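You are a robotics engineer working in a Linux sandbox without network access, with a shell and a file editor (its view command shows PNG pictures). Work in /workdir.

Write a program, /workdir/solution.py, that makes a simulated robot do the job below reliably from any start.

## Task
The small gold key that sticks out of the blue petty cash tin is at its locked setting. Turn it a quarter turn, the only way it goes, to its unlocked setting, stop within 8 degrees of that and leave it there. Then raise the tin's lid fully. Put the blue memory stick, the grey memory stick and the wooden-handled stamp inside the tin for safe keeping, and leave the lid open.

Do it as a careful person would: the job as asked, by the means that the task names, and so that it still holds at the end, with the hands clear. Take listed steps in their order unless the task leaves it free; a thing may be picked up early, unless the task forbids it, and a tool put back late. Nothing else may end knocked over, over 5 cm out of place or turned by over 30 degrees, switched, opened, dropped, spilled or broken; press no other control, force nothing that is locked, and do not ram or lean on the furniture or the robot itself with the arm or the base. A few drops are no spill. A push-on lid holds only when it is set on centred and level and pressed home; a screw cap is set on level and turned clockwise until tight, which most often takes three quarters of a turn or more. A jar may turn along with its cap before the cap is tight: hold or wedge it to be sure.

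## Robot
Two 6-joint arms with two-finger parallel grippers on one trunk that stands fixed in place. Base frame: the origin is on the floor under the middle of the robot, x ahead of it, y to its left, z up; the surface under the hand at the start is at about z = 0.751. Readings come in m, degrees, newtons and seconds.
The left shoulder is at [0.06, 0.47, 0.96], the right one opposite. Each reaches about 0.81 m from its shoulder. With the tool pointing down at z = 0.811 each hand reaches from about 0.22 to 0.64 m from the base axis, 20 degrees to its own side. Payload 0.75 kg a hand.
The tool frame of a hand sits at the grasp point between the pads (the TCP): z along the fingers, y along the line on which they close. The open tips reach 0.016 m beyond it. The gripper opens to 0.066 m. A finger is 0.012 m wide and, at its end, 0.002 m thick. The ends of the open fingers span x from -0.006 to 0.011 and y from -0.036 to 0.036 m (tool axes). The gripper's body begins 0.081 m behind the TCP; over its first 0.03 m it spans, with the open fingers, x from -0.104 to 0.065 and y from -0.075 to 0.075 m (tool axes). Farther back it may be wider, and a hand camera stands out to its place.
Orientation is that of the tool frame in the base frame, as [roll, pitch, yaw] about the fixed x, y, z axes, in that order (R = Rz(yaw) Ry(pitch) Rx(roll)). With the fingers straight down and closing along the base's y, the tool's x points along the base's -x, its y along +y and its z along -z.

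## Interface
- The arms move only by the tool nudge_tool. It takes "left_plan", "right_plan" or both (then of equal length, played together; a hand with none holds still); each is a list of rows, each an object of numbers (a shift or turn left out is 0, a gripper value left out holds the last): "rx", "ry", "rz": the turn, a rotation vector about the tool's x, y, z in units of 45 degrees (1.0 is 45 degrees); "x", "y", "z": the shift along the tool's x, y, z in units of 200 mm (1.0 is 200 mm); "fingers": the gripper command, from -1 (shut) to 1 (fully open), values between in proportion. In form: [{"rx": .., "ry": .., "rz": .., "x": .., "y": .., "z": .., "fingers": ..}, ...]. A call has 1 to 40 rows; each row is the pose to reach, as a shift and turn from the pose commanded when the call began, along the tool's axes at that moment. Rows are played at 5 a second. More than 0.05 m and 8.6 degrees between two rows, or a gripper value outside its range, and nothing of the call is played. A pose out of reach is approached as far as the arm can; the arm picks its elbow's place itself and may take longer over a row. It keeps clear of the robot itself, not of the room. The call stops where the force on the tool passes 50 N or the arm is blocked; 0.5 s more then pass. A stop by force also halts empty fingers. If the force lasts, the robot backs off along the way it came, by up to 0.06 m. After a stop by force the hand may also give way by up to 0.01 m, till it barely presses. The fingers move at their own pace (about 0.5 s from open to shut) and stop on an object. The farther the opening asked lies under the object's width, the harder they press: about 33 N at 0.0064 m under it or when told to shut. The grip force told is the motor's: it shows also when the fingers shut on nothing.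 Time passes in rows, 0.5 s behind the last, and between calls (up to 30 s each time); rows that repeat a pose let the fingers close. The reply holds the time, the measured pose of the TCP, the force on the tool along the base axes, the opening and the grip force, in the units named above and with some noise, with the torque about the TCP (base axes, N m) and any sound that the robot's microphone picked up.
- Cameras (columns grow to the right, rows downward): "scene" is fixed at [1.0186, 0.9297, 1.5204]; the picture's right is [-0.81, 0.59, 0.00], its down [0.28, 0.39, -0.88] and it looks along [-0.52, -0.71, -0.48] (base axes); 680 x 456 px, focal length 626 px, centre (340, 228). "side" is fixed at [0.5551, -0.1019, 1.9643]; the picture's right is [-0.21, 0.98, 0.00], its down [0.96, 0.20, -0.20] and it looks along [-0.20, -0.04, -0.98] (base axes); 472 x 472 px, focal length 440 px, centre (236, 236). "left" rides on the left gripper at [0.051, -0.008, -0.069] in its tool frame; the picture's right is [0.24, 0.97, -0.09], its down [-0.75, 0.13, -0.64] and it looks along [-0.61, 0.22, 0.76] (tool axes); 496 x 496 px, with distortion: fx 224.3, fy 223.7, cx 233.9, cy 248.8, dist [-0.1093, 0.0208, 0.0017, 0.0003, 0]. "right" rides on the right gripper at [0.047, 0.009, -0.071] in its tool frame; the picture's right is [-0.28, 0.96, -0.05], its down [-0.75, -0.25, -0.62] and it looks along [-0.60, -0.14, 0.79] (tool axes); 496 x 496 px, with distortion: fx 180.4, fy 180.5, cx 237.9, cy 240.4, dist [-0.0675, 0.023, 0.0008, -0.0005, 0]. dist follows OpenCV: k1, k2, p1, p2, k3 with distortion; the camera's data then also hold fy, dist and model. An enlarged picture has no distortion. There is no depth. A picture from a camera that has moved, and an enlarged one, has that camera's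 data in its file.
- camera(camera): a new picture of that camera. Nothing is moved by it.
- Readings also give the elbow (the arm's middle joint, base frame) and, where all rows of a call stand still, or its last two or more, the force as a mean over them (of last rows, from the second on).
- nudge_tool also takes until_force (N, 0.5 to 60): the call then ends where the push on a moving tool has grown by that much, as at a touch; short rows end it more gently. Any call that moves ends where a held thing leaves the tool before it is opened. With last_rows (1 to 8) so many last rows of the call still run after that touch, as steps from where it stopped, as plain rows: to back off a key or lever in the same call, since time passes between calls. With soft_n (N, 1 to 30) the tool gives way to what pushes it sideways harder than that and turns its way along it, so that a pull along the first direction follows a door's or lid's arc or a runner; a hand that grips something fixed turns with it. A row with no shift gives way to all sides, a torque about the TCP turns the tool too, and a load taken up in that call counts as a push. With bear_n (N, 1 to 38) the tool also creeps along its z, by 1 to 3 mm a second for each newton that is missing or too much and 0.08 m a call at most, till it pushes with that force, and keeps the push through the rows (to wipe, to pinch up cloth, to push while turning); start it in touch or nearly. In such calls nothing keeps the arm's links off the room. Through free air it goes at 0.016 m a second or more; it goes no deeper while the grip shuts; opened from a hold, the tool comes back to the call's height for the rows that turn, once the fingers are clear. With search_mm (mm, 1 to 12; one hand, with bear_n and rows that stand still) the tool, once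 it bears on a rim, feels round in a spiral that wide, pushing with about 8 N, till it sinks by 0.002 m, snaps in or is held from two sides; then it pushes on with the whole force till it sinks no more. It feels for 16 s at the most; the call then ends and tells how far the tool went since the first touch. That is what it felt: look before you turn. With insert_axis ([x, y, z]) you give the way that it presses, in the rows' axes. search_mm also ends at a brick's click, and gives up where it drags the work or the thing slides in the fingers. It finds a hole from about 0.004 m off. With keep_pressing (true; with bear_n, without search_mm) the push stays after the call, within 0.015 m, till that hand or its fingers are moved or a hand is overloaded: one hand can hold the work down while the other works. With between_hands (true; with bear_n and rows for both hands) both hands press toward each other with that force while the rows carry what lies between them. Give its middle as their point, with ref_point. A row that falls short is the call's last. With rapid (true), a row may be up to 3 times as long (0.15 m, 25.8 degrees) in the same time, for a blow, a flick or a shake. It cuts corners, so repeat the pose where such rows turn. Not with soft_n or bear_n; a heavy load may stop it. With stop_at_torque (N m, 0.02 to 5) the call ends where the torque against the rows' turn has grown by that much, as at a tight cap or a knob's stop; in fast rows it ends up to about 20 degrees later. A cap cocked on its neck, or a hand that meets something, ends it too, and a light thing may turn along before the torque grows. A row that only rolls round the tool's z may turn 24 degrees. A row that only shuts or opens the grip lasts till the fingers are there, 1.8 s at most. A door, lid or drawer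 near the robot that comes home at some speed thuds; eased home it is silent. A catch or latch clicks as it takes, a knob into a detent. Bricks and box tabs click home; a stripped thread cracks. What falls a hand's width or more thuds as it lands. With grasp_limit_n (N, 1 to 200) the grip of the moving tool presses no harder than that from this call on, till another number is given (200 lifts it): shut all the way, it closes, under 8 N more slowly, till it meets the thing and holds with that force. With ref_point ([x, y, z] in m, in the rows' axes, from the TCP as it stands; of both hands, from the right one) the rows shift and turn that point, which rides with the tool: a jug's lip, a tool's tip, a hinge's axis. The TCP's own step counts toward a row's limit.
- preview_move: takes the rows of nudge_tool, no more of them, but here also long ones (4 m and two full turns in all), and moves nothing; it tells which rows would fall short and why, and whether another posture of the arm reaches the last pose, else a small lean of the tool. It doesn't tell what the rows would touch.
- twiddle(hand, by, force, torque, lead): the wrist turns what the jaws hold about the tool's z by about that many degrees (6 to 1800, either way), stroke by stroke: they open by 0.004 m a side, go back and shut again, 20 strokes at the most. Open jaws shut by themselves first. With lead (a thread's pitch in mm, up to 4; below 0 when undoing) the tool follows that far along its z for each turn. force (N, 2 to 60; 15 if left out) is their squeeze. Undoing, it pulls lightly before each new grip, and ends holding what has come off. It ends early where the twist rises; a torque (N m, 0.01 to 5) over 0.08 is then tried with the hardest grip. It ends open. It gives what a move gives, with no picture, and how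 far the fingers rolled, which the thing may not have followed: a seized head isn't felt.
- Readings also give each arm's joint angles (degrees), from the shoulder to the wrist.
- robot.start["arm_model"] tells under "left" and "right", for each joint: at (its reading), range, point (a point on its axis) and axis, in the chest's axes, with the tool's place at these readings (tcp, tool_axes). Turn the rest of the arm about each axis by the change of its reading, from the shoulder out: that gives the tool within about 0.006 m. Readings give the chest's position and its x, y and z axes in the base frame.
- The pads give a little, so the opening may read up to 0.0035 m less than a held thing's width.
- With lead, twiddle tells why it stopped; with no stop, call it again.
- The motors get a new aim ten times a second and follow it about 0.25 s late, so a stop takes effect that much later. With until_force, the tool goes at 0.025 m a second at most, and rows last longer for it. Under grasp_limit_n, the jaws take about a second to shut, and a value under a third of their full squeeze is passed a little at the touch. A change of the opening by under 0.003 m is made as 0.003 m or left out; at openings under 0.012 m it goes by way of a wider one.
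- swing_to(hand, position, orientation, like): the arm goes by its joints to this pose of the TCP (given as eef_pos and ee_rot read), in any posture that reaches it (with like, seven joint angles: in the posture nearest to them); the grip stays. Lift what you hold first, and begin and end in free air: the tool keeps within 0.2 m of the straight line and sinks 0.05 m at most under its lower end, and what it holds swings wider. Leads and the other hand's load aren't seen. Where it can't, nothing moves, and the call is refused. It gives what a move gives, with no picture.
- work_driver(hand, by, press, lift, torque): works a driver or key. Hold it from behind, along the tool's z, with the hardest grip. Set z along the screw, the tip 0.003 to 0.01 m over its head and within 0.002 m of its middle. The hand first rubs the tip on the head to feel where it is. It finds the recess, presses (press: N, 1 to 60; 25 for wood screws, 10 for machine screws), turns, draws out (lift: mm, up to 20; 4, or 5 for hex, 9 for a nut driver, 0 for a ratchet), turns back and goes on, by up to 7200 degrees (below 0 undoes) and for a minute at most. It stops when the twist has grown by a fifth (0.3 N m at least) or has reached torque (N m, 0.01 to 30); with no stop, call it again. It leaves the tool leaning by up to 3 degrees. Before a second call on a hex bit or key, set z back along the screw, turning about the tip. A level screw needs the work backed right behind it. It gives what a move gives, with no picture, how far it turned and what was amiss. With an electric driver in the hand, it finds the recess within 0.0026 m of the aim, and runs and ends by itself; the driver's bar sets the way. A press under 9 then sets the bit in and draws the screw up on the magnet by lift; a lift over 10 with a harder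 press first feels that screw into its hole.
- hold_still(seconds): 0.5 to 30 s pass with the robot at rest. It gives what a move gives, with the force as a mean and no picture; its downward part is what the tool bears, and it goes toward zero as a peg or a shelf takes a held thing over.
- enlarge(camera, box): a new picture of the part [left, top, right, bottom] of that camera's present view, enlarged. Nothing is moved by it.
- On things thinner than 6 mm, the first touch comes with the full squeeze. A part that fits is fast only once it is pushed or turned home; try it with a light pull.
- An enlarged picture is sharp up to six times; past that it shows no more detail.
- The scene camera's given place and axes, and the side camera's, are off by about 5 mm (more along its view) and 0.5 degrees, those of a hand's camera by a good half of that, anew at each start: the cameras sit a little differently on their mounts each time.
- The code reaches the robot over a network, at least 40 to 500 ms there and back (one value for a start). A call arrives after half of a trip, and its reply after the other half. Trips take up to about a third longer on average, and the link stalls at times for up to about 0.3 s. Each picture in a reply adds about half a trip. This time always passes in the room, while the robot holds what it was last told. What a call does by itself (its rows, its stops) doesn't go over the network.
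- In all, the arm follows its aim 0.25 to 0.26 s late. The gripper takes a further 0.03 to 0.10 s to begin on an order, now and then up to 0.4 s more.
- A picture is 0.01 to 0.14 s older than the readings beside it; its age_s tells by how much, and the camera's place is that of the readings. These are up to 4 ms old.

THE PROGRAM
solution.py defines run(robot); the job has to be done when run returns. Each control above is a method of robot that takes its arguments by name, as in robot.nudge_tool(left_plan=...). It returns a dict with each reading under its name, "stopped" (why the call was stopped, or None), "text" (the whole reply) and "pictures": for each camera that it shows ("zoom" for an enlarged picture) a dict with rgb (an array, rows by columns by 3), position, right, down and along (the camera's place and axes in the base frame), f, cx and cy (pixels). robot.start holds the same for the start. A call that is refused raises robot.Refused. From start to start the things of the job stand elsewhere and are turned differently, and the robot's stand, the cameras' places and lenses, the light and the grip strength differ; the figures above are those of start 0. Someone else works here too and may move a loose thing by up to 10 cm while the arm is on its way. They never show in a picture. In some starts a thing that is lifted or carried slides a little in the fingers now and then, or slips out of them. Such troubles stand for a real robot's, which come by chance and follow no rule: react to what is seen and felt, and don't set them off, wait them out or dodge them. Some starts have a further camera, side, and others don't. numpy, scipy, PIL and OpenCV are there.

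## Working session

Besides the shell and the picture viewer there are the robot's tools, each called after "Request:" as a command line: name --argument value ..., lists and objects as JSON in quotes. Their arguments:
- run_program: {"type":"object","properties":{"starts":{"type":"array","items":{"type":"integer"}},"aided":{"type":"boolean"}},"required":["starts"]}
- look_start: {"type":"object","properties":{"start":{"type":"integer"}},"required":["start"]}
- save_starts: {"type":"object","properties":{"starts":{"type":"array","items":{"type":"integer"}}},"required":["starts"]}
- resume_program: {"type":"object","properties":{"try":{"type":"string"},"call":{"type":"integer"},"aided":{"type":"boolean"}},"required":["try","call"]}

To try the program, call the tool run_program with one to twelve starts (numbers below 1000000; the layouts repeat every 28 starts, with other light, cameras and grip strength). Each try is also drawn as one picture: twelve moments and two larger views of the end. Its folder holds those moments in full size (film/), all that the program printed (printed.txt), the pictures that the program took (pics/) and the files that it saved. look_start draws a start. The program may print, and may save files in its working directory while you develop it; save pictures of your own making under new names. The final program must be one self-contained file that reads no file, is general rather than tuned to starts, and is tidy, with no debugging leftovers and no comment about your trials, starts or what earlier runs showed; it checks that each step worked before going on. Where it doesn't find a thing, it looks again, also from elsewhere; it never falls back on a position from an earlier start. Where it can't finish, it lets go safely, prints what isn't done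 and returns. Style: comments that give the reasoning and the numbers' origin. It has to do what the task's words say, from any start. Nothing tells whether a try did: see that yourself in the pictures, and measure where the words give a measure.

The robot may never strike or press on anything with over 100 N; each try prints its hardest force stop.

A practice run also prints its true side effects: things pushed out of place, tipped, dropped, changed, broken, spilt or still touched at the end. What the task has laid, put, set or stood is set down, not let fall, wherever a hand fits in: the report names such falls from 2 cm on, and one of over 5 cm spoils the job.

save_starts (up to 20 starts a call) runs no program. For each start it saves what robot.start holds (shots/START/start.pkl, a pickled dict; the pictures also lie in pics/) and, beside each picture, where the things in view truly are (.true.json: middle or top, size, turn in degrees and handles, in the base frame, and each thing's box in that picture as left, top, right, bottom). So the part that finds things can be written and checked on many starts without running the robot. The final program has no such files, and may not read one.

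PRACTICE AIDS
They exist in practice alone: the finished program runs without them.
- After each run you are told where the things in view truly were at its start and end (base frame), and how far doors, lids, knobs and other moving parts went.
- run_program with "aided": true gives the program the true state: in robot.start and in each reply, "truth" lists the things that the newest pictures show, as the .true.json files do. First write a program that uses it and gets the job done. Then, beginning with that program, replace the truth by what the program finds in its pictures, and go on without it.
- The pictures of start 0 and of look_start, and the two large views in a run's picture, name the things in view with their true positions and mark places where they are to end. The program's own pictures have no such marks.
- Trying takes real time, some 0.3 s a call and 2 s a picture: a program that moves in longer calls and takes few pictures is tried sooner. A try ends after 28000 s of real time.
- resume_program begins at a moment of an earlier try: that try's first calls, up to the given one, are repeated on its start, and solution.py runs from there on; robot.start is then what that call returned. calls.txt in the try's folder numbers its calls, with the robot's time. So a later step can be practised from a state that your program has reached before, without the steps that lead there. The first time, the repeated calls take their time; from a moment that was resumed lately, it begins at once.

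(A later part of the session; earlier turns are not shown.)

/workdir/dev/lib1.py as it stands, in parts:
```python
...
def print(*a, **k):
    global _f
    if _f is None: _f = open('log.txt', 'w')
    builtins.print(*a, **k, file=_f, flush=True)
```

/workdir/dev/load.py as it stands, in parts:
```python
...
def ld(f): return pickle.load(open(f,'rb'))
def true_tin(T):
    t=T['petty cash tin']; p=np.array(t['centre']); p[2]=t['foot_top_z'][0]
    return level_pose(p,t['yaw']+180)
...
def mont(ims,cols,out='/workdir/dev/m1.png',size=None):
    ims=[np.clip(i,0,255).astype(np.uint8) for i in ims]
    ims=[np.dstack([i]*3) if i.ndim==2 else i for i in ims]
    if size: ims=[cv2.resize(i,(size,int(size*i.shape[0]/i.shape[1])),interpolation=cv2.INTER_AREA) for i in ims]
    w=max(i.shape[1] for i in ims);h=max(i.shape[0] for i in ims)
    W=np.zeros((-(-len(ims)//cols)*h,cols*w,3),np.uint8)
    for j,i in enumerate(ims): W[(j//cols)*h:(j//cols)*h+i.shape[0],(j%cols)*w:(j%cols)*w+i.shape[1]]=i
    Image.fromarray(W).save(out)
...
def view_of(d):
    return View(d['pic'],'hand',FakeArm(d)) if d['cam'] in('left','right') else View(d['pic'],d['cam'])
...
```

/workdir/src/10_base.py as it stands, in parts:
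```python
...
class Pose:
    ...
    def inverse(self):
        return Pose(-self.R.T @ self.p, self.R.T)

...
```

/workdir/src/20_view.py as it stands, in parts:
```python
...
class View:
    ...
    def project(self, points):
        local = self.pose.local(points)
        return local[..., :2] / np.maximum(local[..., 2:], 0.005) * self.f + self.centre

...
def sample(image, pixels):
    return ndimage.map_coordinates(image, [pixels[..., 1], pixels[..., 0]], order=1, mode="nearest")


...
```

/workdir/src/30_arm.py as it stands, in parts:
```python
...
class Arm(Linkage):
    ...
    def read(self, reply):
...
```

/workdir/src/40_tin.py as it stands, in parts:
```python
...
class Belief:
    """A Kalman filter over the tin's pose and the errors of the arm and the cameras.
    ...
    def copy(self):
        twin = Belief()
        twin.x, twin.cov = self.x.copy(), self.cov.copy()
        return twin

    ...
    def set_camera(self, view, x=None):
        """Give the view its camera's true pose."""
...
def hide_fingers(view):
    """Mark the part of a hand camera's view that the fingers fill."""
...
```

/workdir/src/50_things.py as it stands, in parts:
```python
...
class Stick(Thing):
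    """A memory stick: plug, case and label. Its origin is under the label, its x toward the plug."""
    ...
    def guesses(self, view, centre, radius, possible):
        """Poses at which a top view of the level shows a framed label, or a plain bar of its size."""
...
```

View /workdir/runs/020_start2/film.png

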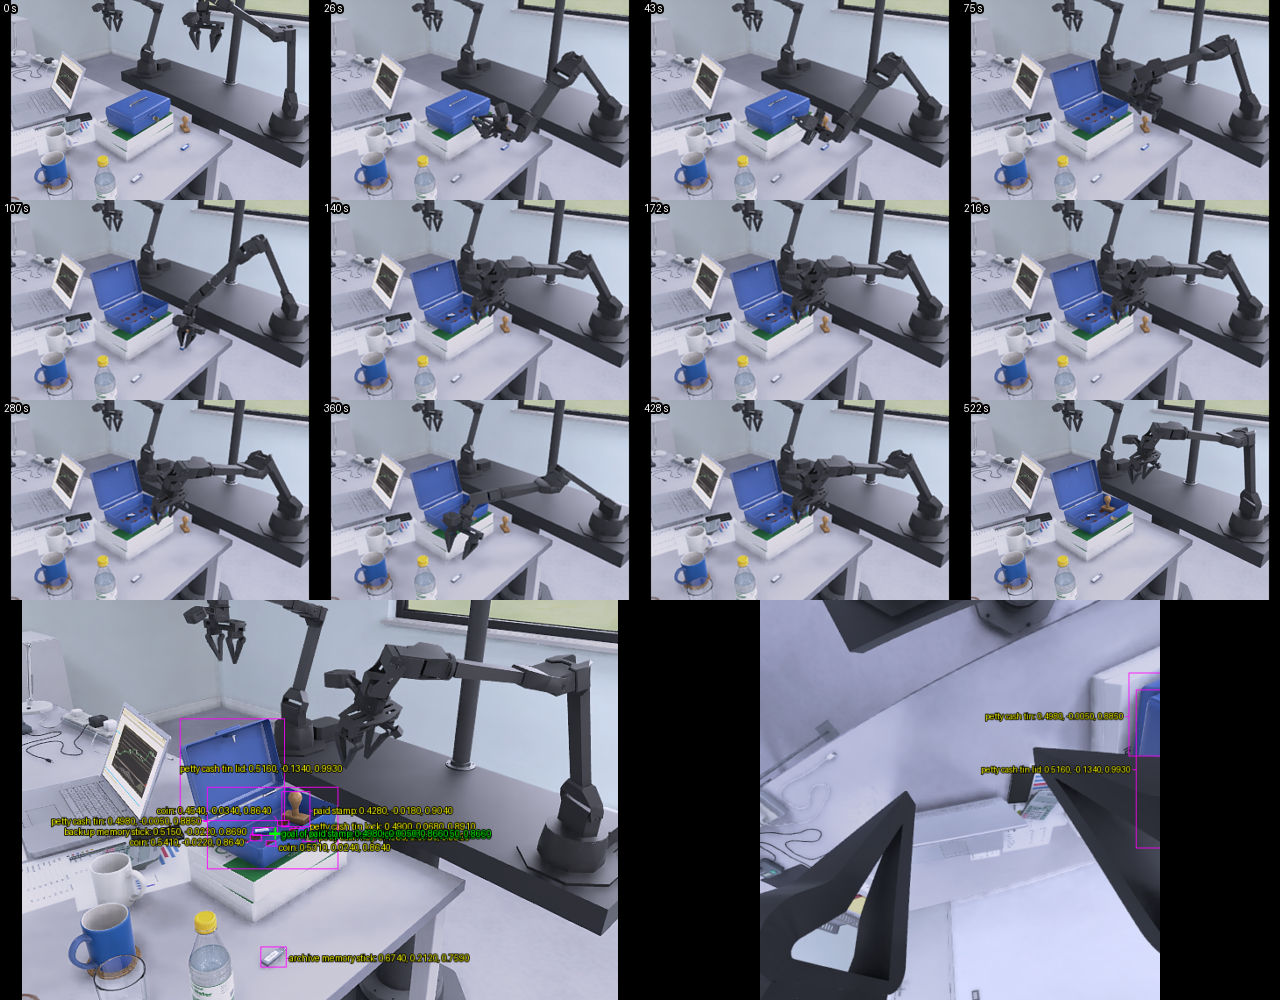

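```bash
cd /workdir && wc runs/020_start2/log.txt && head -150 runs/020_start2/log.txt | cut -c1-230
```

```text
  477  8955 48185 runs/020_start2/log.txt
match tin r15 q=0.55 tin [0.499 0.006 0.856] 8.3 s0.001 lid 0.0 key -0.0 TRUE [0.496, 0.005] 0.859 9.0 tilt0 lid -0.0 lock 0.0
match tin r15 q=0.55 tin [0.498 0.006 0.856] 8.2 s0.002 lid 0.0 key -0.0 TRUE [0.496, 0.005] 0.859 9.0 tilt0 lid -0.0 lock 0.0
match tin r15 q=0.56 tin [0.5 0.007 0.857] 8.3 s-0.000 lid 0.0 key -0.0 TRUE [0.496, 0.005] 0.859 9.0 tilt0 lid -0.0 lock 0.0
match tin r15 q=0.55 tin [0.497 0.006 0.856] 8.2 s0.002 lid 0.0 key -0.0 TRUE [0.496, 0.005] 0.859 9.0 tilt0 lid -0.0 lock 0.0
match tin r15 q=0.55 tin [0.497 0.007 0.857] 8.1 s0.001 lid 0.0 key -0.0 TRUE [0.496, 0.005] 0.859 9.0 tilt0 lid -0.0 lock 0.0
c1 PIC v01 scene find_tin<survey
match tin r41 q=0.86 tin [0.498 0.006 0.859] 8.5 s0.000 lid 0.0 key 0.0 TRUE [0.496, 0.005] 0.859 9.0 tilt0 lid -0.0 lock 0.0
choose plan_key<survey 169.9
choose plan_key<survey 298.4
choose plan_key<survey 289.6
choose plan_key<survey 273.9
choose plan_key<survey 232.2
c2 PIC v02 hand take<survey
match fin r24 q=0.96 tin [0.498 0.006 0.859] 8.5 s0.000 lid 0.0 key 0.0 tip [-172.4 211.4 313.4] innov [-0. -0. -0.] dq [0. 0. 0. 0. 0. 0.] TRUE [0.496, 0.005] 0.859 9.0 tilt0 lid -0.0 lock 0.0
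match tin r44 q=0.66 tin [0.493 0.007 0.856] 8.3 s0.003 lid 0.0 key 0.0 tip [-160.2 216.2 313.4] innov [11.7 4. 0.1] dq [ 0.4 0.4 0.3 -3.9 0.8 -0.5] TRUE [0.496, 0.005] 0.859 9.0 tilt0 lid -0.0 lock 0.0
c4 t7 play travel<survey n=17 p=[0.434 0.219 1.093] err=[ 2.6 -1.3 -2.5] 0.4d q=[ 27. 10. 73. 16. 86. -54.] F=[10. -6. 5.] w=0.0659
c5 PIC v03 hand survey
match tin r18 q=0.68 tin [0.488 0.008 0.853] 8.2 s0.005 lid 0.0 key 0.0 tip [-29. 210.6 223.2] innov [-1.2 -5.3 1.8] dq [ 1.2 0.5 0.4 -4. 1. 0.4] TRUE [0.496, 0.005] 0.859 9.0 tilt0 lid -0.0 lock 0.0
spot blue True [0.388 0.204 0.753] z0 0.749 yaw -171 up 1.0 sc [1.05] TRUE [0.394 0.199 0.759] z0 0.755 yaw 100.0 tilt 90
spot grey True [0.668 0.213 0.753] z0 0.749 yaw -171 up 1.0 sc [0.81] TRUE [0.674 0.212 0.759] z0 0.755 yaw 100.0 tilt 90
spot stamp True [0.284 0.103 0.787] z0 0.749 yaw 65 up 1.0 sc [0.9, 0.73] TRUE [0.292 0.097 0.794] z0 0.755 yaw -113.0 tilt 0
c6 t12 play travel<turn_key n=12 p=[0.465 0.169 0.959] err=[ 0.4 -2.2 6.5] 0.8d q=[ 18. 20. 107. 83. 56. -119.] F=[ 4. -1. 4.] w=0.0659
c7 PIC v04 hand check_tin<turn_key
match tin r27 q=0.84 tin [0.488 0.008 0.853] 8.2 s0.005 lid 0.0 key 0.0 tip [ 0.3 149.7 96.5] innov [ 0.2 0.2 -0.5] dq [ 1.2 0.5 0.3 -4.1 1. 0.4] TRUE [0.496, 0.005] 0.859 9.0 tilt0 lid -0.0 lock 0.0
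c8 t14 play turn_key n=5 p=[0.468 0.141 0.899] err=[-1.1 0.2 -0.1] 0.3d q=[ 19. 40. 107. 113. 76. -150.] F=[-13. 4. 8.] w=0.0399
c9 PIC v05 hand check_tin<turn_key
match tin r26 q=0.73 tin [0.488 0.008 0.854] 8.3 s0.004 lid 0.1 key 0.0 tip [ -0.4 118.9 42.1] innov [ 0.7 0.1 -1.1] dq [ 1.2 0.5 0.3 -4.1 0.9 0.7] TRUE [0.496, 0.005] 0.859 9.0 tilt0 lid -0.0 lock 0.0
c10 t15 play turn_key n=2 p=[0.471 0.121 0.889] err=[-0.3 -0.1 -1.4] 0.2d q=[ 22. 43. 104. 116. 74. -150.] F=[-14. 7. 8.] w=0.0399
c11 t16 play settle<turn_key n=1 p=[0.472 0.12 0.888] err=[ 0.1 -0.3 -1.9] 0.2d q=[ 22. 43. 104. 116. 74. -150.] F=[ 14. -5. -11.] w=0.0399
c12 t17 play settle<turn_key n=1 p=[0.472 0.12 0.888] err=[-0. -0.3 -1.9] 0.2d q=[ 22. 43. 104. 116. 74. -150.] F=[ 12. -6. -12.] w=0.0399
c13 t18 play settle<turn_key n=1 p=[0.471 0.121 0.888] err=[-0.5 -0.2 -2.4] 0.3d q=[ 22. 43. 104. 116. 74. -150.] F=[ 13. -5. -13.] w=0.0399
c14 grip (0,) w=0.0008 gf=27.8 p=[0.4708 0.1207 0.888 ] F=[14. -7. -7.]
c15 t20 play turn_key n=5 p=[0.473 0.12 0.889] err=[-0.4 0.9 -1. ] 0.2d q=[ 22. 43. 103. 115. 74. -110.] F=[ 4. -1. 0.] w=0.0017
c16 grip (0.04,) w=0.0397 gf=0.0 p=[0.4737 0.12 0.8888] F=[ 10. -3. -10.]
c17 PIC v06 hand measure<turn_key
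match tin r34 q=0.80 tin [0.489 0.006 0.854] 8.0 s0.004 lid 0.1 key 6.3 tip [-1.5 99.8 31.5] innov [-1.6 2.5 -0.8] dq [ 1.1 0.5 0.3 -4.2 0.9 0.7] TRUE [0.496, 0.004] 0.859 9.0 tilt0 lid -0.0 lock 0.0
c18 t25 play turn_key n=14 p=[0.472 0.12 0.888] err=[-1.1 1.2 -2.2] 0.6d q=[ 21. 43. 103. 115. 74. -149.] F=[-6. 3. -3.] w=0.0397
c19 t26 play settle<turn_key n=1 p=[0.473 0.12 0.888] err=[ 0.1 0.6 -1.8] 0.1d q=[ 22. 43. 103. 115. 74. -150.] F=[ -4. 2. -10.] w=0.0397
c20 t26 play settle<turn_key n=1 p=[0.473 0.119 0.888] err=[-0.1 0.2 -1.9] 0.1d q=[ 22. 43. 103. 115. 74. -150.] F=[ 8. -2. -10.] w=0.0397
c21 t27 play settle<turn_key n=1 p=[0.473 0.119 0.89 ] err=[-0.1 -0. -0.7] 0.1d q=[ 22. 43. 103. 115. 74. -150.] F=[ 11. -3. -11.] w=0.0397
c22 grip (0,) w=0.0008 gf=27.6 p=[0.4729 0.1188 0.8894] F=[11. -4. -5.]
c23 t30 play turn_key n=5 p=[0.475 0.119 0.889] err=[-0.4 1.5 -0.7] 0.2d q=[ 22. 43. 103. 115. 74. -110.] F=[ 3. -0. -1.] w=0.0017
c24 grip (0.04,) w=0.0395 gf=0.0 p=[0.475 0.1187 0.889 ] F=[ 8. -2. -6.]
c25 PIC v07 hand measure<turn_key
match tin r26 q=0.82 tin [0.49 0.005 0.854] 7.8 s0.004 lid 0.1 key 8.6 tip [-0.8 99. 33.1] innov [-0.5 1.3 0.4] dq [ 1.1 0.5 0.3 -4.2 0.8 0.7] TRUE [0.496, 0.003] 0.859 8.0 tilt0 lid -0.0 lock 0.1
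c26 t35 play turn_key n=14 p=[0.474 0.118 0.89 ] err=[-0. 0.6 -0.7] 0.3d q=[ 22. 43. 103. 115. 74. -149.] F=[-4. 1. -0.] w=0.0395
c27 grip (0,) w=0.0008 gf=27.6 p=[0.4737 0.1182 0.8895] F=[0. 1. 0.]
c28 t37 play turn_key n=5 p=[0.476 0.117 0.888] err=[-0.2 1.3 -1.1] 0.5d q=[ 22. 44. 102. 115. 74. -109.] F=[ 15. -5. -10.] w=0.0008
c29 grip (0.04,) w=0.0399 gf=0.0 p=[0.4753 0.117 0.8885] F=[ 12. -4. -10.]
c30 PIC v08 hand measure<turn_key
match tin r26 q=0.80 tin [0.491 0.003 0.854] 7.6 s0.004 lid 0.1 key 45.1 tip [-2.2 98.8 31.6] innov [-1.5 1.4 -0.6] dq [ 1.1 0.5 0.4 -4.2 0.8 0.7] TRUE [0.497, 0.002] 0.859 8.0 tilt0 lid -0.0 lock 41.9
c31 t40 play turn_key n=1 p=[0.477 0.117 0.89 ] err=[-0.6 0.1 0.1] 0.4d q=[ 22. 44. 102. 114. 74. -104.] F=[-11. 4. 1.] w=0.0399
c32 grip (0, 10) w=0.0008 gf=26.7 p=[0.4783 0.1178 0.8898] F=[-10. 2. 3.]
c33 t48 play turn_key n=21 p=[0.477 0.117 0.886] err=[-1.1 0.3 -1.4] 0.5d q=[ 21. 44. 102. 114. 74. -53.] F=[ 8. -2. -7.] w=0.0008
c34 grip (0.04,) w=0.0399 gf=0.1 p=[0.4774 0.1175 0.8858] F=[10. -4. -8.]
c35 PIC v09 hand measure<turn_key
match tin r34 q=0.80 tin [0.489 0.005 0.854] 8.6 s0.004 lid 0.1 key 104.7 tip [ 3.2 97.2 33.6] innov [ 4.5 -1.8 1.7] dq [ 1.1 0.4 0.2 -4.2 0.8 0.7] TRUE [0.495, 0.002] 0.859 9.0 tilt0 lid -0.0 lock 90.0
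c36 t50 play turn_key n=3 p=[0.47 0.143 0.886] err=[-1.2 -0.2 -0.7] 0.3d q=[ 19. 42. 106. 114. 76. -56.] F=[ 14. -6. -12.] w=0.0399
c37 t51 play raise_lid n=2 p=[0.469 0.141 0.902] err=[-2.3 1.6 -1.7] 0.5d q=[ 19. 40. 107. 114. 76. -59.] F=[ 12. -3. -12.] w=0.0
c38 PIC v10 hand check_tin<raise_lid
match tin r15 q=0.86 tin [0.489 0.004 0.854] 8.6 s0.005 lid 0.1 key 104.5 tip [ -1.3 121.8 47.8] innov [0.8 0. 0.1] dq [ 1.2 0.4 0.1 -4.1 0.6 0.6] TRUE [0.495, 0.002] 0.859 9.0 tilt0 lid -0.0 lock 90.0
c39 t53 play raise_lid n=5 p=[0.475 0.105 0.903] err=[-2. 0.7 -0.1] 0.2d q=[ 23. 42. 102. 117. 72. -58.] F=[-14. 8. 8.] w=0.0
c40 t54 play settle<raise_lid n=1 p=[0.476 0.104 0.903] err=[-1.4 0.2 -0. ] 0.2d q=[ 23. 42. 102. 117. 72. -58.] F=[-15. 6. 7.] w=0.0
c41 t55 play settle<raise_lid n=1 p=[0.476 0.104 0.903] err=[-0.9 0.1 0.3] 0.3d q=[ 23. 42. 102. 117. 72. -58.] F=[-10. 5. 4.] w=0.0
c42 t57 play raise_lid n=6 p=[0.476 0.103 0.932] err=[-1.3 1.7 -6.7] 1.2d q=[ 24. 37. 103. 115. 69. -53.] F=[ -0. 0. -12.] w=0.0
c43 PIC v11 hand measure<raise_lid
match tin r46 q=0.78 tin [0.493 0.001 0.854] 9.3 s0.004 lid 8.9 key 102.6 tip [-2.6 85.8 79.7] innov [-1.4 1.6 2. ] dq [ 1.3 0.2 -0.1 -4. 0.3 0.9] TRUE [0.494, 0.002] 0.859 9.0 tilt0 lid 7.9 lock 90.0
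c44 t64 play raise_lid n=30 p=[ 0.502 -0.041 1.086] err=[-0.7 1. -3. ] 0.3d q=[38. 36. 64. 85. 43. -3.] F=[ 21. -17. -0.] w=0.0
c45 t65 play raise_lid n=5 p=[0.486 0.067 1.108] err=[ 1.1 2.3 -0.3] 0.3d q=[ 28. 20. 86. 90. 52. -12.] F=[ 19. -11. 2.] w=0.0659
c46 PIC v12 hand measure<raise_lid
match tin r29 q=0.81 tin [ 0.495 -0.001 0.854] 8.1 s0.005 lid 106.2 key 102.5 tip [ -3.3 53.3 248.8] innov [-5. 2.9 -2.5] dq [ 1.4 0.2 0.2 -4. 0.3 1.1] TRUE [0.498, -0.005] 0.859 8.0 tilt0 lid 105.0 lock 90.0
c47 grip (0.0659,) w=0.0659 gf=0.1 p=[0.4846 0.0676 1.1056] F=[ 19. -12. 1.]
grasp blue cost 1.4 open 0.034 [0.394 0.205 0.766] z[-0.34 -0.05 -0.94] y[ 0.15 -0.99 0. ]
c49 t76 play travel<pick_up n=42 p=[0.393 0.205 0.867] err=[-0.8 0.2 0.7] 0.1d q=[ 32. 31. 85. 13. 79. -143.] F=[ 4. -2. 6.] w=0.0659
c50 PIC v13 hand glance<pick_up
spot stamp True [0.286 0.098 0.789] z0 0.750 yaw -116 up 1.0 sc [0.88, 0.69] TRUE [0.292 0.097 0.794] z0 0.755 yaw -113.0 tilt 0
spot blue True [0.401 0.201 0.754] z0 0.750 yaw 9 up 1.0 sc [0.98] TRUE [0.394 0.199 0.759] z0 0.755 yaw 100.0 tilt 90
grasp blue cost 0.0 open 0.034 [0.395 0.2 0.768] z[ 0.34 0.06 -0.94] y[-0.16 0.99 0. ]
c51 t85 play travel<pick_up n=36 p=[0.395 0.2 0.87 ] err=[-0.2 -0.4 1.9] 0.4d q=[ 46. 16. 109. -23. 45. 71.] F=[ 3. -3. 6.] w=0.0659
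c52 PIC v14 hand glance<pick_up
spot stamp False sc [] TRUE [0.292 0.097 0.794] z0 0.755 yaw -113.0 tilt 0
spot blue True [0.392 0.198 0.754] z0 0.750 yaw -171 up 1.0 sc [0.84, 0.84] TRUE [0.394 0.199 0.759] z0 0.755 yaw 100.0 tilt 90
grasp blue cost 0.0 open 0.034 [0.398 0.199 0.768] z[-0.34 -0.05 -0.94] y[ 0.16 -0.99 0. ]
c53 t93 play travel<pick_up n=36 p=[0.399 0.198 0.87 ] err=[ 1.2 -1.7 2. ] 0.3d q=[ 33. 32. 82. 13. 81. -142.] F=[ 3. -3. 5.] w=0.0659
c54 PIC v15 hand glance<pick_up
spot stamp True [0.286 0.099 0.789] z0 0.750 yaw 62 up 1.0 sc [0.89] TRUE [0.292 0.097 0.794] z0 0.755 yaw -113.0 tilt 0
spot blue True [0.401 0.201 0.754] z0 0.750 yaw 10 up 1.0 sc [0.98] TRUE [0.394 0.199 0.759] z0 0.755 yaw 100.0 tilt 90
grasp blue cost 0.0 open 0.034 [0.395 0.2 0.768] z[ 0.34 0.06 -0.94] y[-0.17 0.99 0. ]
c55 t102 play travel<pick_up n=36 p=[0.396 0.198 0.869] err=[ 0.2 -2.5 0.4] 0.3d q=[ 46. 17. 108. -23. 45. 71.] F=[ 2. -4. 7.] w=0.0659
c56 PIC v16 hand glance<pick_up
spot stamp False sc [] TRUE [0.292 0.097 0.794] z0 0.755 yaw -113.0 tilt 0
spot blue True [0.392 0.198 0.754] z0 0.750 yaw -171 up 1.0 sc [0.85] TRUE [0.394 0.199 0.759] z0 0.755 yaw 100.0 tilt 90
c57 t104 play pick_up<put_away n=4 p=[0.396 0.2 0.804] err=[ 0.2 -0. 1.2] 0.2d q=[ 46. 25. 111. -29. 36. 78.] F=[ 4. -2. 6.] w=0.034
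c58 PIC v17 hand glance<pick_up
spot stamp False sc [] TRUE [0.292 0.097 0.794] z0 0.755 yaw -113.0 tilt 0
spot blue True [0.392 0.199 0.754] z0 0.750 yaw -172 up 1.0 sc [0.66] TRUE [0.394 0.199 0.759] z0 0.755 yaw 100.0 tilt 90
c59 t105 play pick_up<put_away n=2 p=[0.394 0.2 0.785] err=[-1.6 -0.5 0.9] 0.3d q=[ 46. 27. 112. -31. 33. 81.] F=[ 2. -3. 6.] w=0.034
c60 t106 play touch_down<pick_up n=3 p=[0.395 0.199 0.772] err=[-1.1 -1.3 6.8] 0.5d q=[ 46. 29. 112. -33. 31. 82.] F=[-17. 14. 19.] w=0.0325
c61 grip (0,) w=0.0168 gf=27.9 p=[0.3971 0.1962 0.7722] F=[-10. 8. 14.]
c62 t110 play pick_up<put_away n=11 p=[0.397 0.199 0.951] err=[ 1.2 -1.1 -2.6] 0.3d q=[ 46. 10. 101. -19. 59. 65.] F=[ -1. 0. -10.] w=0.0168
place cost 2.2 [ 0.014 -0.019 0.028] z[ 0.48 -0.25 -0.84] y[ 0.45 0.89 -0.01]
c63 t113 play travel<put_in n=11 p=[ 0.506 -0.009 0.967] err=[-1.6 2.7 5. ] 0.5d q=[ 51. 44. 46. -14. 60. 28.] F=[-16. 19. -5.] w=0.0168
c64 PIC v18 hand put_in<put_away
match tin r38 q=0.76 tin [ 0.494 -0.001 0.854] 7.4 s0.005 lid 106.1 key 102.5 tip [15.2 -8.6 95.2] innov [ 1.4 3.9 -2.3] dq [ 1.2 0.2 0.5 -3.9 1. 0.9] TRUE [0.498, -0.005] 0.859 8.0 tilt0 lid 105.0 lock 90.0
c65 t115 play set_down<put_in n=4 p=[ 0.51 -0.017 0.904] err=[-0.9 0.6 1.7] 0.2d q=[ 51. 49. 49. -15. 52. 29.] F=[ 2. -1. 5.] w=0.0168
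c66 t116 play touch_down<set_down n=3 p=[ 0.511 -0.019 0.884] err=[-0.3 -1. 3.6] 0.6d q=[ 51. 50. 51. -15. 49. 30.] F=[ 10. -13. 9.] w=0.0168
c67 grip (0.0308,) w=0.0309 gf=0.0 p=[ 0.5107 -0.0175 0.8816] F=[ 5. -5. 6.]
c68 t119 play set_down<put_in n=6 p=[ 0.505 -0.012 0.964] err=[-0.2 -0.2 -3. ] 0.3d q=[ 51. 45. 44. -13. 60. 27.] F=[-2. 2. -9.] w=0.0309
c69 grip (0.066,) w=0.0659 gf=0.2 p=[ 0.5054 -0.0115 0.9687] F=[ -4. 5. -10.]
c70 PIC v19 hand glance<put_away
spot stamp False sc [] TRUE [0.292 0.097 0.794] z0 0.755 yaw -113.0 tilt 0
spot blue False sc [] TRUE [ 0.515 -0.022 0.869] z0 0.865 yaw 62.0 tilt 90
c71 grip (0.0659,) w=0.0659 gf=0.0 p=[ 0.5054 -0.0115 0.9688] F=[ -5. 5. -10.]
c72 t125 play travel<search n=12 p=[0.486 0.067 1.003] err=[ 0.8 -1.4 -10.4] 0.7d q=[ 39. 41. 41. 14. 84. -44.] F=[ 12. -10. 0.] w=0.0659
c73 PIC v20 hand search<put_away
match tin r26 q=0.77 tin [0.493 0.001 0.854] 7.6 s0.005 lid 106.0 key 102.5 tip [ 2.9 66. 133.9] innov [ 2.3 -0.2 0.5] dq [ 1.1 0.1 0.5 -4.4 1.2 1. ] TRUE [0.498, -0.005] 0.859 8.0 tilt0 lid 105.0 lock 90.0
spot blue False sc [] TRUE [ 0.515 -0.022 0.869] z0 0.865 yaw 62.0 tilt 90
c74 t128 play travel<search n=10 p=[0.437 0.212 1.089] err=[ 2.1 -3.1 -4.8] 0.3d q=[ 31. 16. 64. 8. 94. -51.] F=[13. -8. 6.] w=0.0659
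c75 PIC v21 hand search<put_away
match tin r17 q=0.88 tin [0.493 0.001 0.853] 7.5 s0.004 lid 106.1 key 102.4 tip [-29.2 216.4 220. ] innov [-0.8 -0.4 1. ] dq [ 1.1 0.1 0.4 -4.3 1.3 1. ] TRUE [0.498, -0.005] 0.859 8.0 tilt0 lid 105.0 lock 90.0
spot blue True [ 0.51 -0.019 0.861] z0 0.857 yaw 152 up 1.0 sc [0.55] TRUE [ 0.515 -0.022 0.869] z0 0.865 yaw 62.0 tilt 90
c76 grip (0.0659,) w=0.0659 gf=0.1 p=[0.4358 0.2119 1.0896] F=[ 7. -4. -2.]
choose plan_grasp<pick_up 9.3
grasp grey cost 9.3 open 0.034 [0.667 0.213 0.767] z[ 0.49 0.08 -0.87] y[-0.15 0.99 0. ]
c77 t135 play travel<pick_up n=18 p=[0.667 0.214 0.868] err=[0. 0.3 1.9] 0.2d q=[ 28. 55. 44. -21. 59. 44.] F=[-29. 15. 1.] w=0.0659
c78 PIC v22 hand glance<pick_up
spot stamp False sc [] TRUE [0.292 0.097 0.794] z0 0.755 yaw -113.0 tilt 0
spot grey False sc [0.48] TRUE [0.674 0.212 0.759] z0 0.755 yaw 100.0 tilt 90
c79 t140 play travel<search n=20 p=[0.583 0.27 1.012] err=[ 0.1 0.3 -1.5] 0.3d q=[ 15. 39. 43. 18. 90. -66.] F=[ 3. -2. -1.] w=0.0659
c80 PIC v23 hand search<pick_up
match tin r16 q=0.92 tin [0.493 0.001 0.854] 7.5 s0.003 lid 106.1 key 102.4 tip [126.1 253. 141.7] innov [ 2.2 1. -0.8] dq [ 0.9 0.2 0.3 -4.3 1. 0.7] TRUE [0.498, -0.005] 0.859 8.0 tilt0 lid 105.0 lock 90.0
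spot grey True [0.67 0.22 0.757] z0 0.753 yaw -171 up 1.0 sc [0.9] TRUE [0.674 0.212 0.759] z0 0.755 yaw 100.0 tilt 90
grasp grey cost 0.3 open 0.034 [0.669 0.22 0.771] z[ 0.49 0.08 -0.87] y[-0.16 0.99 0. ]
c81 t146 play travel<pick_up n=20 p=[0.67 0.22 0.874] err=[ 1.2 -0.2 3. ] 0.2d q=[ 27. 55. 42. -20. 60. 43.] F=[-28. 15. -0.] w=0.0659
c82 PIC v24 hand glance<pick_up
spot stamp False sc [] TRUE [0.292 0.097 0.794] z0 0.755 yaw -113.0 tilt 0
spot grey False sc [0.46] TRUE [0.674 0.212 0.759] z0 0.755 yaw 100.0 tilt 90
c83 t151 play travel<search n=20 p=[0.584 0.269 1.007] err=[ 1.2 -0.2 -6.3] 0.7d q=[ 15. 39. 43. 18. 90. -66.] F=[ 7. -2. 0.] w=0.0659
c84 PIC v25 hand search<pick_up
match tin r10 q=0.93 tin [0.493 0.001 0.854] 7.5 s0.003 lid 106.1 key 102.4 tip [124.8 250.9 136.9] innov [ 0.1 -0.4 -0.7] dq [ 0.9 0.3 0.3 -4.2 1. 0.7] TRUE [0.498, -0.005] 0.859 8.0 tilt0 lid 105.0 lock 90.0
spot grey True [0.67 0.22 0.757] z0 0.753 yaw -172 up 1.0 sc [0.88] TRUE [0.674 0.212 0.759] z0 0.755 yaw 100.0 tilt 90
grasp grey cost 0.3 open 0.034 [0.669 0.22 0.771] z[ 0.49 0.07 -0.87] y[-0.15 0.99 0. ]
c85 t156 play travel<pick_up n=20 p=[0.671 0.219 0.872] err=[ 2.2 -1.1 0.2] 0.4d q=[ 27. 55. 43. -20. 58. 43.] F=[-10. 4. 2.] w=0.0659
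c86 PIC v26 hand glance<pick_up
spot stamp False sc [] TRUE [0.292 0.097 0.794] z0 0.755 yaw -113.0 tilt 0
spot grey False sc [0.43] TRUE [0.674 0.212 0.759] z0 0.755 yaw 100.0 tilt 90
c87 t162 play travel<search n=20 p=[0.584 0.269 1.008] err=[ 0.7 -1.1 -5.4] 0.6d q=[ 15. 39. 43. 18. 90. -66.] F=[15. -3. 2.] w=0.0659
c88 PIC v27 hand search<pick_up
match tin r10 q=0.92 tin [0.494 0.001 0.854] 7.5 s0.003 lid 106.2 key 102.4 tip [124.4 250.3 138. ] innov [ 0.3 -0.2 -0.5] dq [ 0.9 0.3 0.3 -4.1 0.9 0.6] TRUE [0.498, -0.005] 0.859 8.0 tilt0 lid 105.0 lock 90.0
spot grey True [0.67 0.219 0.757] z0 0.753 yaw -171 up 1.0 sc [0.88] TRUE [0.674 0.212 0.759] z0 0.755 yaw 100.0 tilt 90
```

```bash
cd /workdir && cat dev/load.py; cat dev/t_things.py; sed -n 150,477p runs/020_start2/log.txt | grep -E "spot grey|PIC" | sed -n 1,24p | cut -c1-140; tail -42 runs/020_start2/log.txt | cut -c1-200
```

```text
import glob,pickle,json,numpy as np,cv2,sys,time
from PIL import Image
np.set_printoptions(precision=4,suppress=True,linewidth=200)
for _f in sorted(glob.glob('/workdir/src/*.py')):
    exec(compile(open(_f).read(),_f,'exec'))
def ld(f): return pickle.load(open(f,'rb'))
def true_tin(T):
    t=T['petty cash tin']; p=np.array(t['centre']); p[2]=t['foot_top_z'][0]
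    return level_pose(p,t['yaw']+180)
def shot(s):
    T={}
    for f in glob.glob(f'/workdir/shots/{s}/pics/*.true.json'):
        for t in json.load(open(f))['things']: T[t['name']]=t
    return ld(f'/workdir/shots/{s}/start.pkl'),T
SHOTS=sorted(int(f.split('/')[-1]) for f in glob.glob('/workdir/shots/*'))
def mont(ims,cols,out='/workdir/dev/m1.png',size=None):
    ims=[np.clip(i,0,255).astype(np.uint8) for i in ims]
    ims=[np.dstack([i]*3) if i.ndim==2 else i for i in ims]
    if size: ims=[cv2.resize(i,(size,int(size*i.shape[0]/i.shape[1])),interpolation=cv2.INTER_AREA) for i in ims]
    w=max(i.shape[1] for i in ims);h=max(i.shape[0] for i in ims)
    W=np.zeros((-(-len(ims)//cols)*h,cols*w,3),np.uint8)
    for j,i in enumerate(ims): W[(j//cols)*h:(j//cols)*h+i.shape[0],(j%cols)*w:(j%cols)*w+i.shape[1]]=i
    Image.fromarray(W).save(out)
def dots(im,px,c,r=1):
    for x,y in np.reshape(px,(-1,2)): cv2.circle(im,(int(round(x)),int(round(y))),r,c,-1)
class FakeArm(Linkage):
    def __init__(s,d):
        super().__init__(ld('/workdir/shots/0/start.pkl'),d['cam']); s.reading=Pose(d['p'],d['R']); s.read_q=s.solve([s.reading])[0]; s.width=d['w']
def view_of(d):
    return View(d['pic'],'hand',FakeArm(d)) if d['cam'] in('left','right') else View(d['pic'],d['cam'])
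def draw_tin(v,b,reach=3):
    b.set_camera(v); im=v.rgb.copy(); im[v.hidden]*=[1,.6,.6]
    for part,c in BLUE_PARTS+METAL_PARTS:
        cv2.polylines(im,[cv2.convexHull(np.clip(v.project(b.placed(c,part)),-1e4,1e4).astype(np.float32)).round().astype(np.int32)],True,(255,255,0),1)
    dots(im,tin_edges(v,b,reach)[2],(255,0,0),1); return im
exec(open('/workdir/dev/load.py').read())
from multiprocessing import Pool
B=ld('dev/b009.pkl')
def one(a):
    run,n=a; b=Belief(); b.x=B[run]
    try: d=ld(f'{run}/{n}.pkl')
    except Exception: return ''
    v=b.set_camera(view_of(d)); tt=true_tin(d['truth']); M=b.tin*tt.inverse()
    if v.kind=='hand': hide_fingers(v)
    T={k[0]:M(d['truth'][k]['centre']) for k in('backup memory stick','archive memory stick','paid stamp')}
    c=b.tin([0,0.15,-0.104]); r=0.35
    if n in('h_grey','h_blue','h_stamp'): c=np.r_[T[dict(h_grey='a',h_blue='b',h_stamp='p')[n]][:2],c[2]]; r=0.13
    t0=time.time(); K=Stick('s',0); K.tumbled=bool(int(sys.argv[1])); S=sorted(K.sightings(v,c,r),key=lambda s:-s[0]); t1=time.time()
    o=f'{run[-2:]} {n:8} {t1-t0:.1f}s'; nf=0
    for s,p,l,bl,g,lb in S:
        k=min(T,key=lambda k:np.linalg.norm(T[k]-p([.006,0,.004]))); e=np.linalg.norm(T[k]-p([.006,0,.004]))
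        if not ((l>0.13 and s>0.3) or (g<0.06 and s>0.35)): continue
        if e>0.02:
            nf+=1
            if nf>1: continue
        o+=f" | {k if e<.02 else 'X'} {s:.2f} e{e*1000:.0f} y{wrap(heading(p.R[:,0])-b.x[9]-180):.0f} L{l:.2f} b{bl:.2f} g{g:.2f}"
    return o
    S=sorted(Stamp('s').sightings(v,c,r),key=lambda s:-s[0]); o+=f' || {time.time()-t1:.1f}s'
    for s,p in S[:2]: o+=f" {s:.2f} e{np.linalg.norm(T['p']-p([0,0,.039]))*1000:.0f} {'up' if p.R[2,2]>.9 else 'ly'}"
    return o
if __name__=='__main__':
    for o in Pool(2).map(one,[(r,n) for n in sys.argv[2:] for r in B]):
        if o: print(o)
spot grey True [0.67 0.219 0.757] z0 0.753 yaw -171 up 1.0 sc [0.88] TRUE [0.674 0.212 0.759] z0 0.755 yaw 100.0 tilt 90
c90 PIC v28 hand glance<pick_up
spot grey False sc [0.46] TRUE [0.674 0.212 0.759] z0 0.755 yaw 100.0 tilt 90
c92 PIC v29 hand search<pick_up
spot grey True [0.67 0.219 0.757] z0 0.753 yaw -170 up 1.0 sc [0.87] TRUE [0.674 0.212 0.759] z0 0.755 yaw 100.0 tilt 90
c94 PIC v30 hand glance<pick_up
spot grey False sc [] TRUE [0.674 0.212 0.759] z0 0.755 yaw 100.0 tilt 90
c98 PIC v31 hand search<put_away
spot grey True [0.67 0.219 0.757] z0 0.753 yaw -171 up 1.0 sc [0.88] TRUE [0.674 0.212 0.759] z0 0.755 yaw 100.0 tilt 90
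c100 PIC v32 hand glance<pick_up
spot grey False sc [0.42] TRUE [0.674 0.212 0.759] z0 0.755 yaw 100.0 tilt 90
c102 PIC v33 hand search<pick_up
spot grey True [0.67 0.219 0.757] z0 0.753 yaw -171 up 1.0 sc [0.88] TRUE [0.674 0.212 0.759] z0 0.755 yaw 100.0 tilt 90
c104 PIC v34 hand glance<pick_up
spot grey False sc [0.41] TRUE [0.674 0.212 0.759] z0 0.755 yaw 100.0 tilt 90
c106 PIC v35 hand search<pick_up
spot grey True [0.67 0.219 0.757] z0 0.753 yaw -172 up 1.0 sc [0.87] TRUE [0.674 0.212 0.759] z0 0.755 yaw 100.0 tilt 90
c108 PIC v36 hand glance<pick_up
spot grey False sc [0.4] TRUE [0.674 0.212 0.759] z0 0.755 yaw 100.0 tilt 90
c110 PIC v37 hand search<pick_up
spot grey True [0.669 0.219 0.757] z0 0.753 yaw -170 up 1.0 sc [0.87] TRUE [0.674 0.212 0.759] z0 0.755 yaw 100.0 tilt 90
c112 PIC v38 hand glance<pick_up
spot grey False sc [0.41] TRUE [0.674 0.212 0.759] z0 0.755 yaw 100.0 tilt 90
c114 PIC v39 hand search<pick_up
c221 t485 play travel<search n=20 p=[0.585 0.27 1.011] err=[ 1.9 0.2 -2.6] 0.4d q=[ 14. 39. 42. 18. 91. -66.] F=[14. -4. 4.] w=0.0659
c222 PIC v88 hand search<pick_up
match tin r10 q=0.93 tin [0.494 0.002 0.853] 7.6 s0.002 lid 106.5 key 102.4 tip [125.6 251.4 141.2] innov [ 0.1 -0.3 -0.1] dq [ 0.9 0.7 -0.1 -4. 1. 0.5] TRUE [0.498, -0.005] 0.859 8.0 tilt0 lid 105.0 
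spot grey True [0.67 0.219 0.757] z0 0.753 yaw -171 up 1.0 sc [0.89] TRUE [0.674 0.212 0.759] z0 0.755 yaw 100.0 tilt 90
c223 t490 play pick_up<put_away n=18 p=[0.669 0.221 0.81 ] err=[0.3 1.3 3.5] 0.2d q=[ 27. 58. 48. -22. 50. 46.] F=[ 6. -2. 6.] w=0.0338
c224 PIC v89 hand glance<pick_up
spot stamp False sc [] TRUE [0.292 0.097 0.794] z0 0.755 yaw -113.0 tilt 0
spot grey False sc [] TRUE [0.674 0.212 0.759] z0 0.755 yaw 100.0 tilt 90
c225 t492 play pick_up<put_away n=4 p=[0.67 0.221 0.87 ] err=[ 1. 1.8 -0.5] 0.3d q=[ 27. 54. 44. -20. 59. 43.] F=[-2. 2. -9.] w=0.0338
FAILURE Failure it has moved
FAILURE Failure it couldn't be put in
c226 grip (0.0338,) w=0.0338 gf=0.0 p=[0.6703 0.2207 0.8715] F=[15. -6. -7.]
grasp stamp cost 0.0 open 0.057 [0.286 0.095 0.812] z[ 0. -0.5 -0.87] y[1. 0. 0.]
c227 t498 play travel<pick_up n=22 p=[0.288 0.095 0.915] err=[ 2. -0.6 2.7] 0.1d q=[ 50. 9. 114. 31. 38. -61.] F=[ 2. -2. 7.] w=0.0659
c228 PIC v90 hand glance<pick_up
spot stamp True [0.29 0.103 0.792] z0 0.753 yaw -113 up 1.0 sc [0.91] TRUE [0.292 0.097 0.794] z0 0.755 yaw -113.0 tilt 0
grasp stamp cost 0.0 open 0.057 [0.29 0.099 0.815] z[ 0. -0.5 -0.87] y[1. 0. 0.]
c229 t500 play pick_up<put_away n=4 p=[0.292 0.1 0.852] err=[2.2 0.8 2. ] 0.1d q=[ 49. 16. 118. 42. 29. -75.] F=[ 3. -2. 8.] w=0.0569
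c230 PIC v91 hand glance<pick_up
spot stamp True [0.289 0.103 0.792] z0 0.753 yaw 66 up 1.0 sc [0.87] TRUE [0.292 0.097 0.794] z0 0.755 yaw -113.0 tilt 0
c231 t501 play pick_up<put_away n=2 p=[0.29 0.099 0.833] err=[ 0.9 -0.1 2. ] 0.2d q=[ 50. 18. 119. 47. 27. -80.] F=[ 4. -3. 6.] w=0.0569
c232 t502 play settle<pick_up n=1 p=[0.29 0.099 0.832] err=[ 0.8 -0.3 1.7] 0.2d q=[ 50. 18. 119. 47. 27. -80.] F=[ 4. -2. 6.] w=0.0569
c233 t503 play pick_up<put_away n=3 p=[0.289 0.1 0.816] err=[0.8 1. 1. ] 0.1d q=[ 50. 21. 120. 51. 25. -85.] F=[ 3. -2. 6.] w=0.0569
c234 grip (0,) w=0.0288 gf=27.9 p=[0.2893 0.1008 0.8153] F=[-1. 1. 5.]
c235 t507 play pick_up<put_away n=8 p=[0.29 0.101 0.951] err=[ 0.7 1.6 -1. ] 0.6d q=[ 50. 5. 111. 27. 45. -56.] F=[ -0. 0. -10.] w=0.0288
place cost 0.0 [-0.073 -0.002 0.066] z[ 0.34 -0.37 -0.87] y[0.73 0.68 0. ]
c236 t510 play travel<put_in n=12 p=[ 0.422 -0.008 1.006] err=[0.6 1.9 6.6] 0.5d q=[54. 29. 63. -4. 57. 8.] F=[-13. 18. -9.] w=0.0288
c237 PIC v92 hand put_in<put_away
match tin r26 q=0.78 tin [0.495 0. 0.854] 7.6 s0.002 lid 106.4 key 102.4 tip [-71.9 -1.7 136.8] innov [-2.6 2.6 -0.2] dq [ 1. 0.5 0.2 -3.9 1.2 0.7] TRUE [0.498, -0.005] 0.859 8.0 tilt0 lid 105.0 lock 
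c238 t512 play set_down<put_in n=5 p=[ 0.424 -0.011 0.941] err=[ 1.4 -0.1 1.3] 0.5d q=[54. 32. 71. -5. 47. 9.] F=[ 3. -3. 6.] w=0.0288
c239 t513 play touch_down<set_down n=3 p=[ 0.424 -0.012 0.925] err=[ 1.8 -1.4 5.9] 0.8d q=[54. 33. 73. -5. 44. 10.] F=[ 2. -4. 9.] w=0.0288
c240 grip (0.0428,) w=0.0428 gf=0.0 p=[ 0.4243 -0.0122 0.921 ] F=[ 2. -2. 6.]
c241 t516 play set_down<put_in n=6 p=[ 0.423 -0.011 1.003] err=[ 0.7 0.3 -2.2] 0.4d q=[54. 31. 62. -4. 58. 8.] F=[-2. 2. -9.] w=0.0428
c242 grip (0.066,) w=0.0657 gf=0.1 p=[ 0.4229 -0.011 1.0045] F=[ 10. -14. -1.]
c243 PIC v93 hand glance<put_away
spot stamp True [ 0.425 -0.014 0.896] z0 0.858 yaw 107 up 1.0 sc [0.78] TRUE [ 0.428 -0.018 0.904] z0 0.865 yaw -71.0 tilt 0
c244 grip (0.0657,) w=0.0657 gf=0.2 p=[ 0.4229 -0.011 1.0046] F=[ 10. -13. -1.]
c245 grip (0.0657,) w=0.0657 gf=0.1 p=[ 0.4229 -0.011 1.0046] F=[ 10. -13. -2.]
c246 t522 play travel n=11 p=[0.439 0.193 1.091] err=[ 0.7 -1.6 -2.9] 0.4d q=[ 30. 14. 68. 16. 86. -52.] F=[ 8. -6. 1.] w=0.0657
c247 PIC v94 hand
match tin r18 q=0.92 tin [0.495 0. 0.854] 7.6 s0.002 lid 106.4 key 102.3 tip [-29.2 195.5 221.4] innov [ 0.3 -0.2 0.4] dq [ 1. 0.4 0.2 -4.1 1.1 0.8] TRUE [0.498, -0.005] 0.859 8.0 tilt0 lid 105.0 lock
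END t 521.8 calls 247 pics 94
```

```bash
cd /workdir && cat > dev/sheet.py <<'E'
import sys,pickle,numpy as np,cv2
run=sys.argv[1]; ims=[]
S=int(sys.argv[2])
for n in sys.argv[3:]:
    r=run
    if ':' in n: r,n=n.split(':')
    d=pickle.load(open(f'/workdir/runs/{r}/v{int(n):02d}.pkl','rb')); im=np.array(d['pic']['rgb'],np.uint8)[...,::-1]
    im=cv2.resize(im,(S,S),interpolation=cv2.INTER_AREA).copy(); cv2.putText(im,r.split('start')[1]+':'+n,(4,16),0,0.55,(0,0,255),2); ims.append(im)
c=min(len(ims),1500//S)
while len(ims)%c: ims.append(ims[0]*0)
cv2.imwrite('/tmp/s.png',np.vstack([np.hstack(ims[i:i+c]) for i in range(0,len(ims),c)]))
E
python dev/sheet.py 020_start2 370 13 14 17 19 20 22 23 9
```

```text
(no output)
```

View /tmp/s.png

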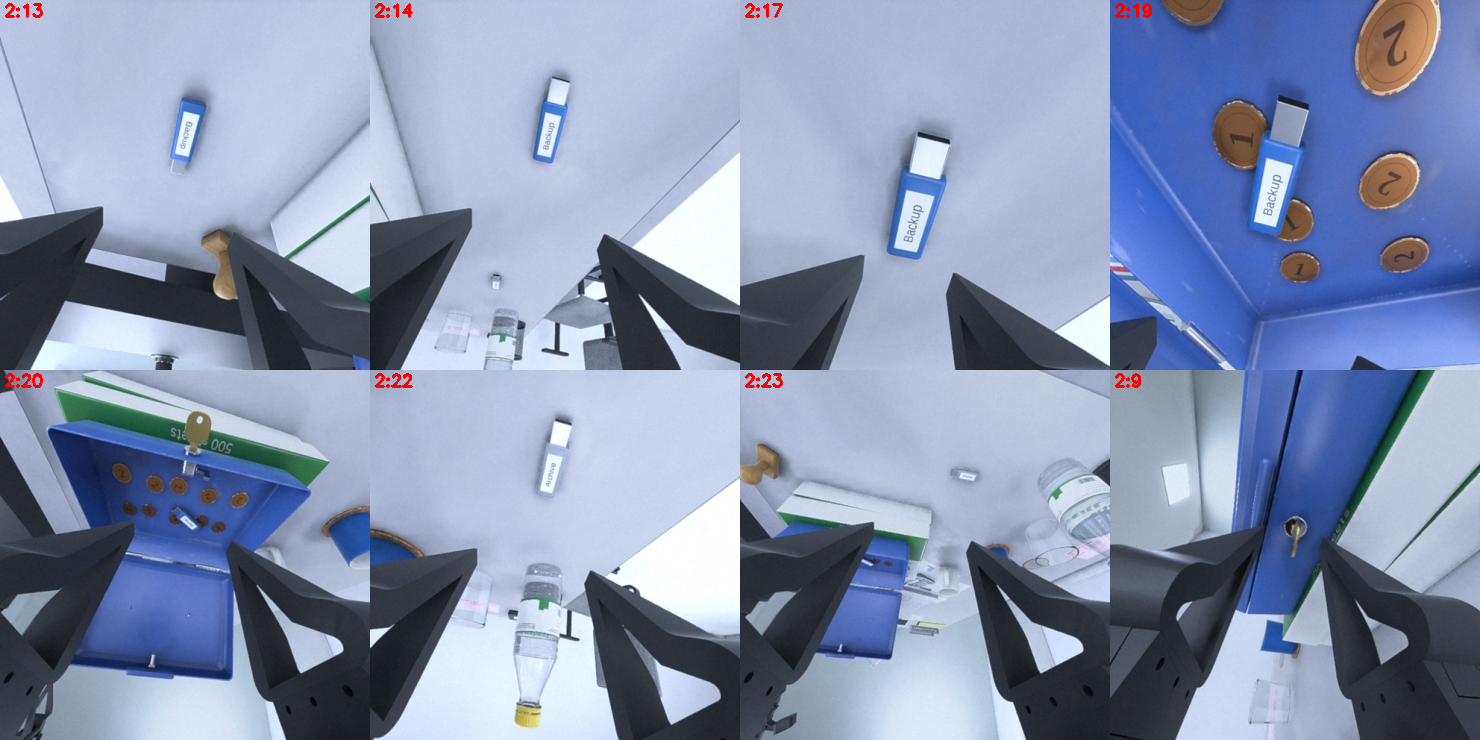

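```bash
cd /workdir && cat > dev/t_show.py <<'E'
exec(open('/workdir/dev/load.py').read())
ims=[]
for a in sys.argv[1:]:
    run,n,k=a.split(':'); d=ld(f'runs/{run}/v{int(n):02d}.pkl'); b=Belief(); b.x=d['x']; v=b.set_camera(view_of(d)); hide_fingers(v)
    t=d['truth'][dict(b='backup memory stick',g='archive memory stick')[k]]; M=b.tin*true_tin(d['truth']).inverse()
    c=M(np.r_[t['centre'][:2],t['foot_top_z'][0]]); K=Stick('s',k=='b')
    G=K.guesses(v,c,0.05,lambda p:True); g=min(G,key=lambda g:np.linalg.norm(g.p-c))
    st=np.arange(-.045,.045,.00025); P=np.stack(np.meshgrid(st,st[100:260],[0.008]),-1)[:,:,0]
    px=v.project(g(P)); im=np.dstack([sample(v.rgb[...,i],px) for i in range(3)])
    for x in (-.033,-.021,-.0155,.0155,.021,.033): im[:12,int((x+.045)/.00025)]=(255,0,0)
    for y in (-.0085,-.0055,.0055,.0085): im[int((y+.02)/.00025),:12]=(255,0,0)
    ims.append(im)
mont(ims,4,'/tmp/s.png')
print(t, d['truth']['petty cash key'])
E
python dev/t_show.py 020_start2:{13,14,17,19,20,3}:b 020_start2:{22,24,30,89,23,3}:g
```

```text
{'name': 'archive memory stick', 'centre': [0.674, 0.212, 0.759], 'size': [0.018, 0.008, 0.054], 'yaw': 100.0, 'tilt': 90, 'foot_top_z': [0.755, 0.763]} {'name': 'petty cash key', 'centre': [0.482, 0.095, 0.892], 'size': [0.002, 0.022, 0.042], 'yaw': -171.0, 'tilt': 90, 'foot_top_z': [0.881, 0.903]}
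```

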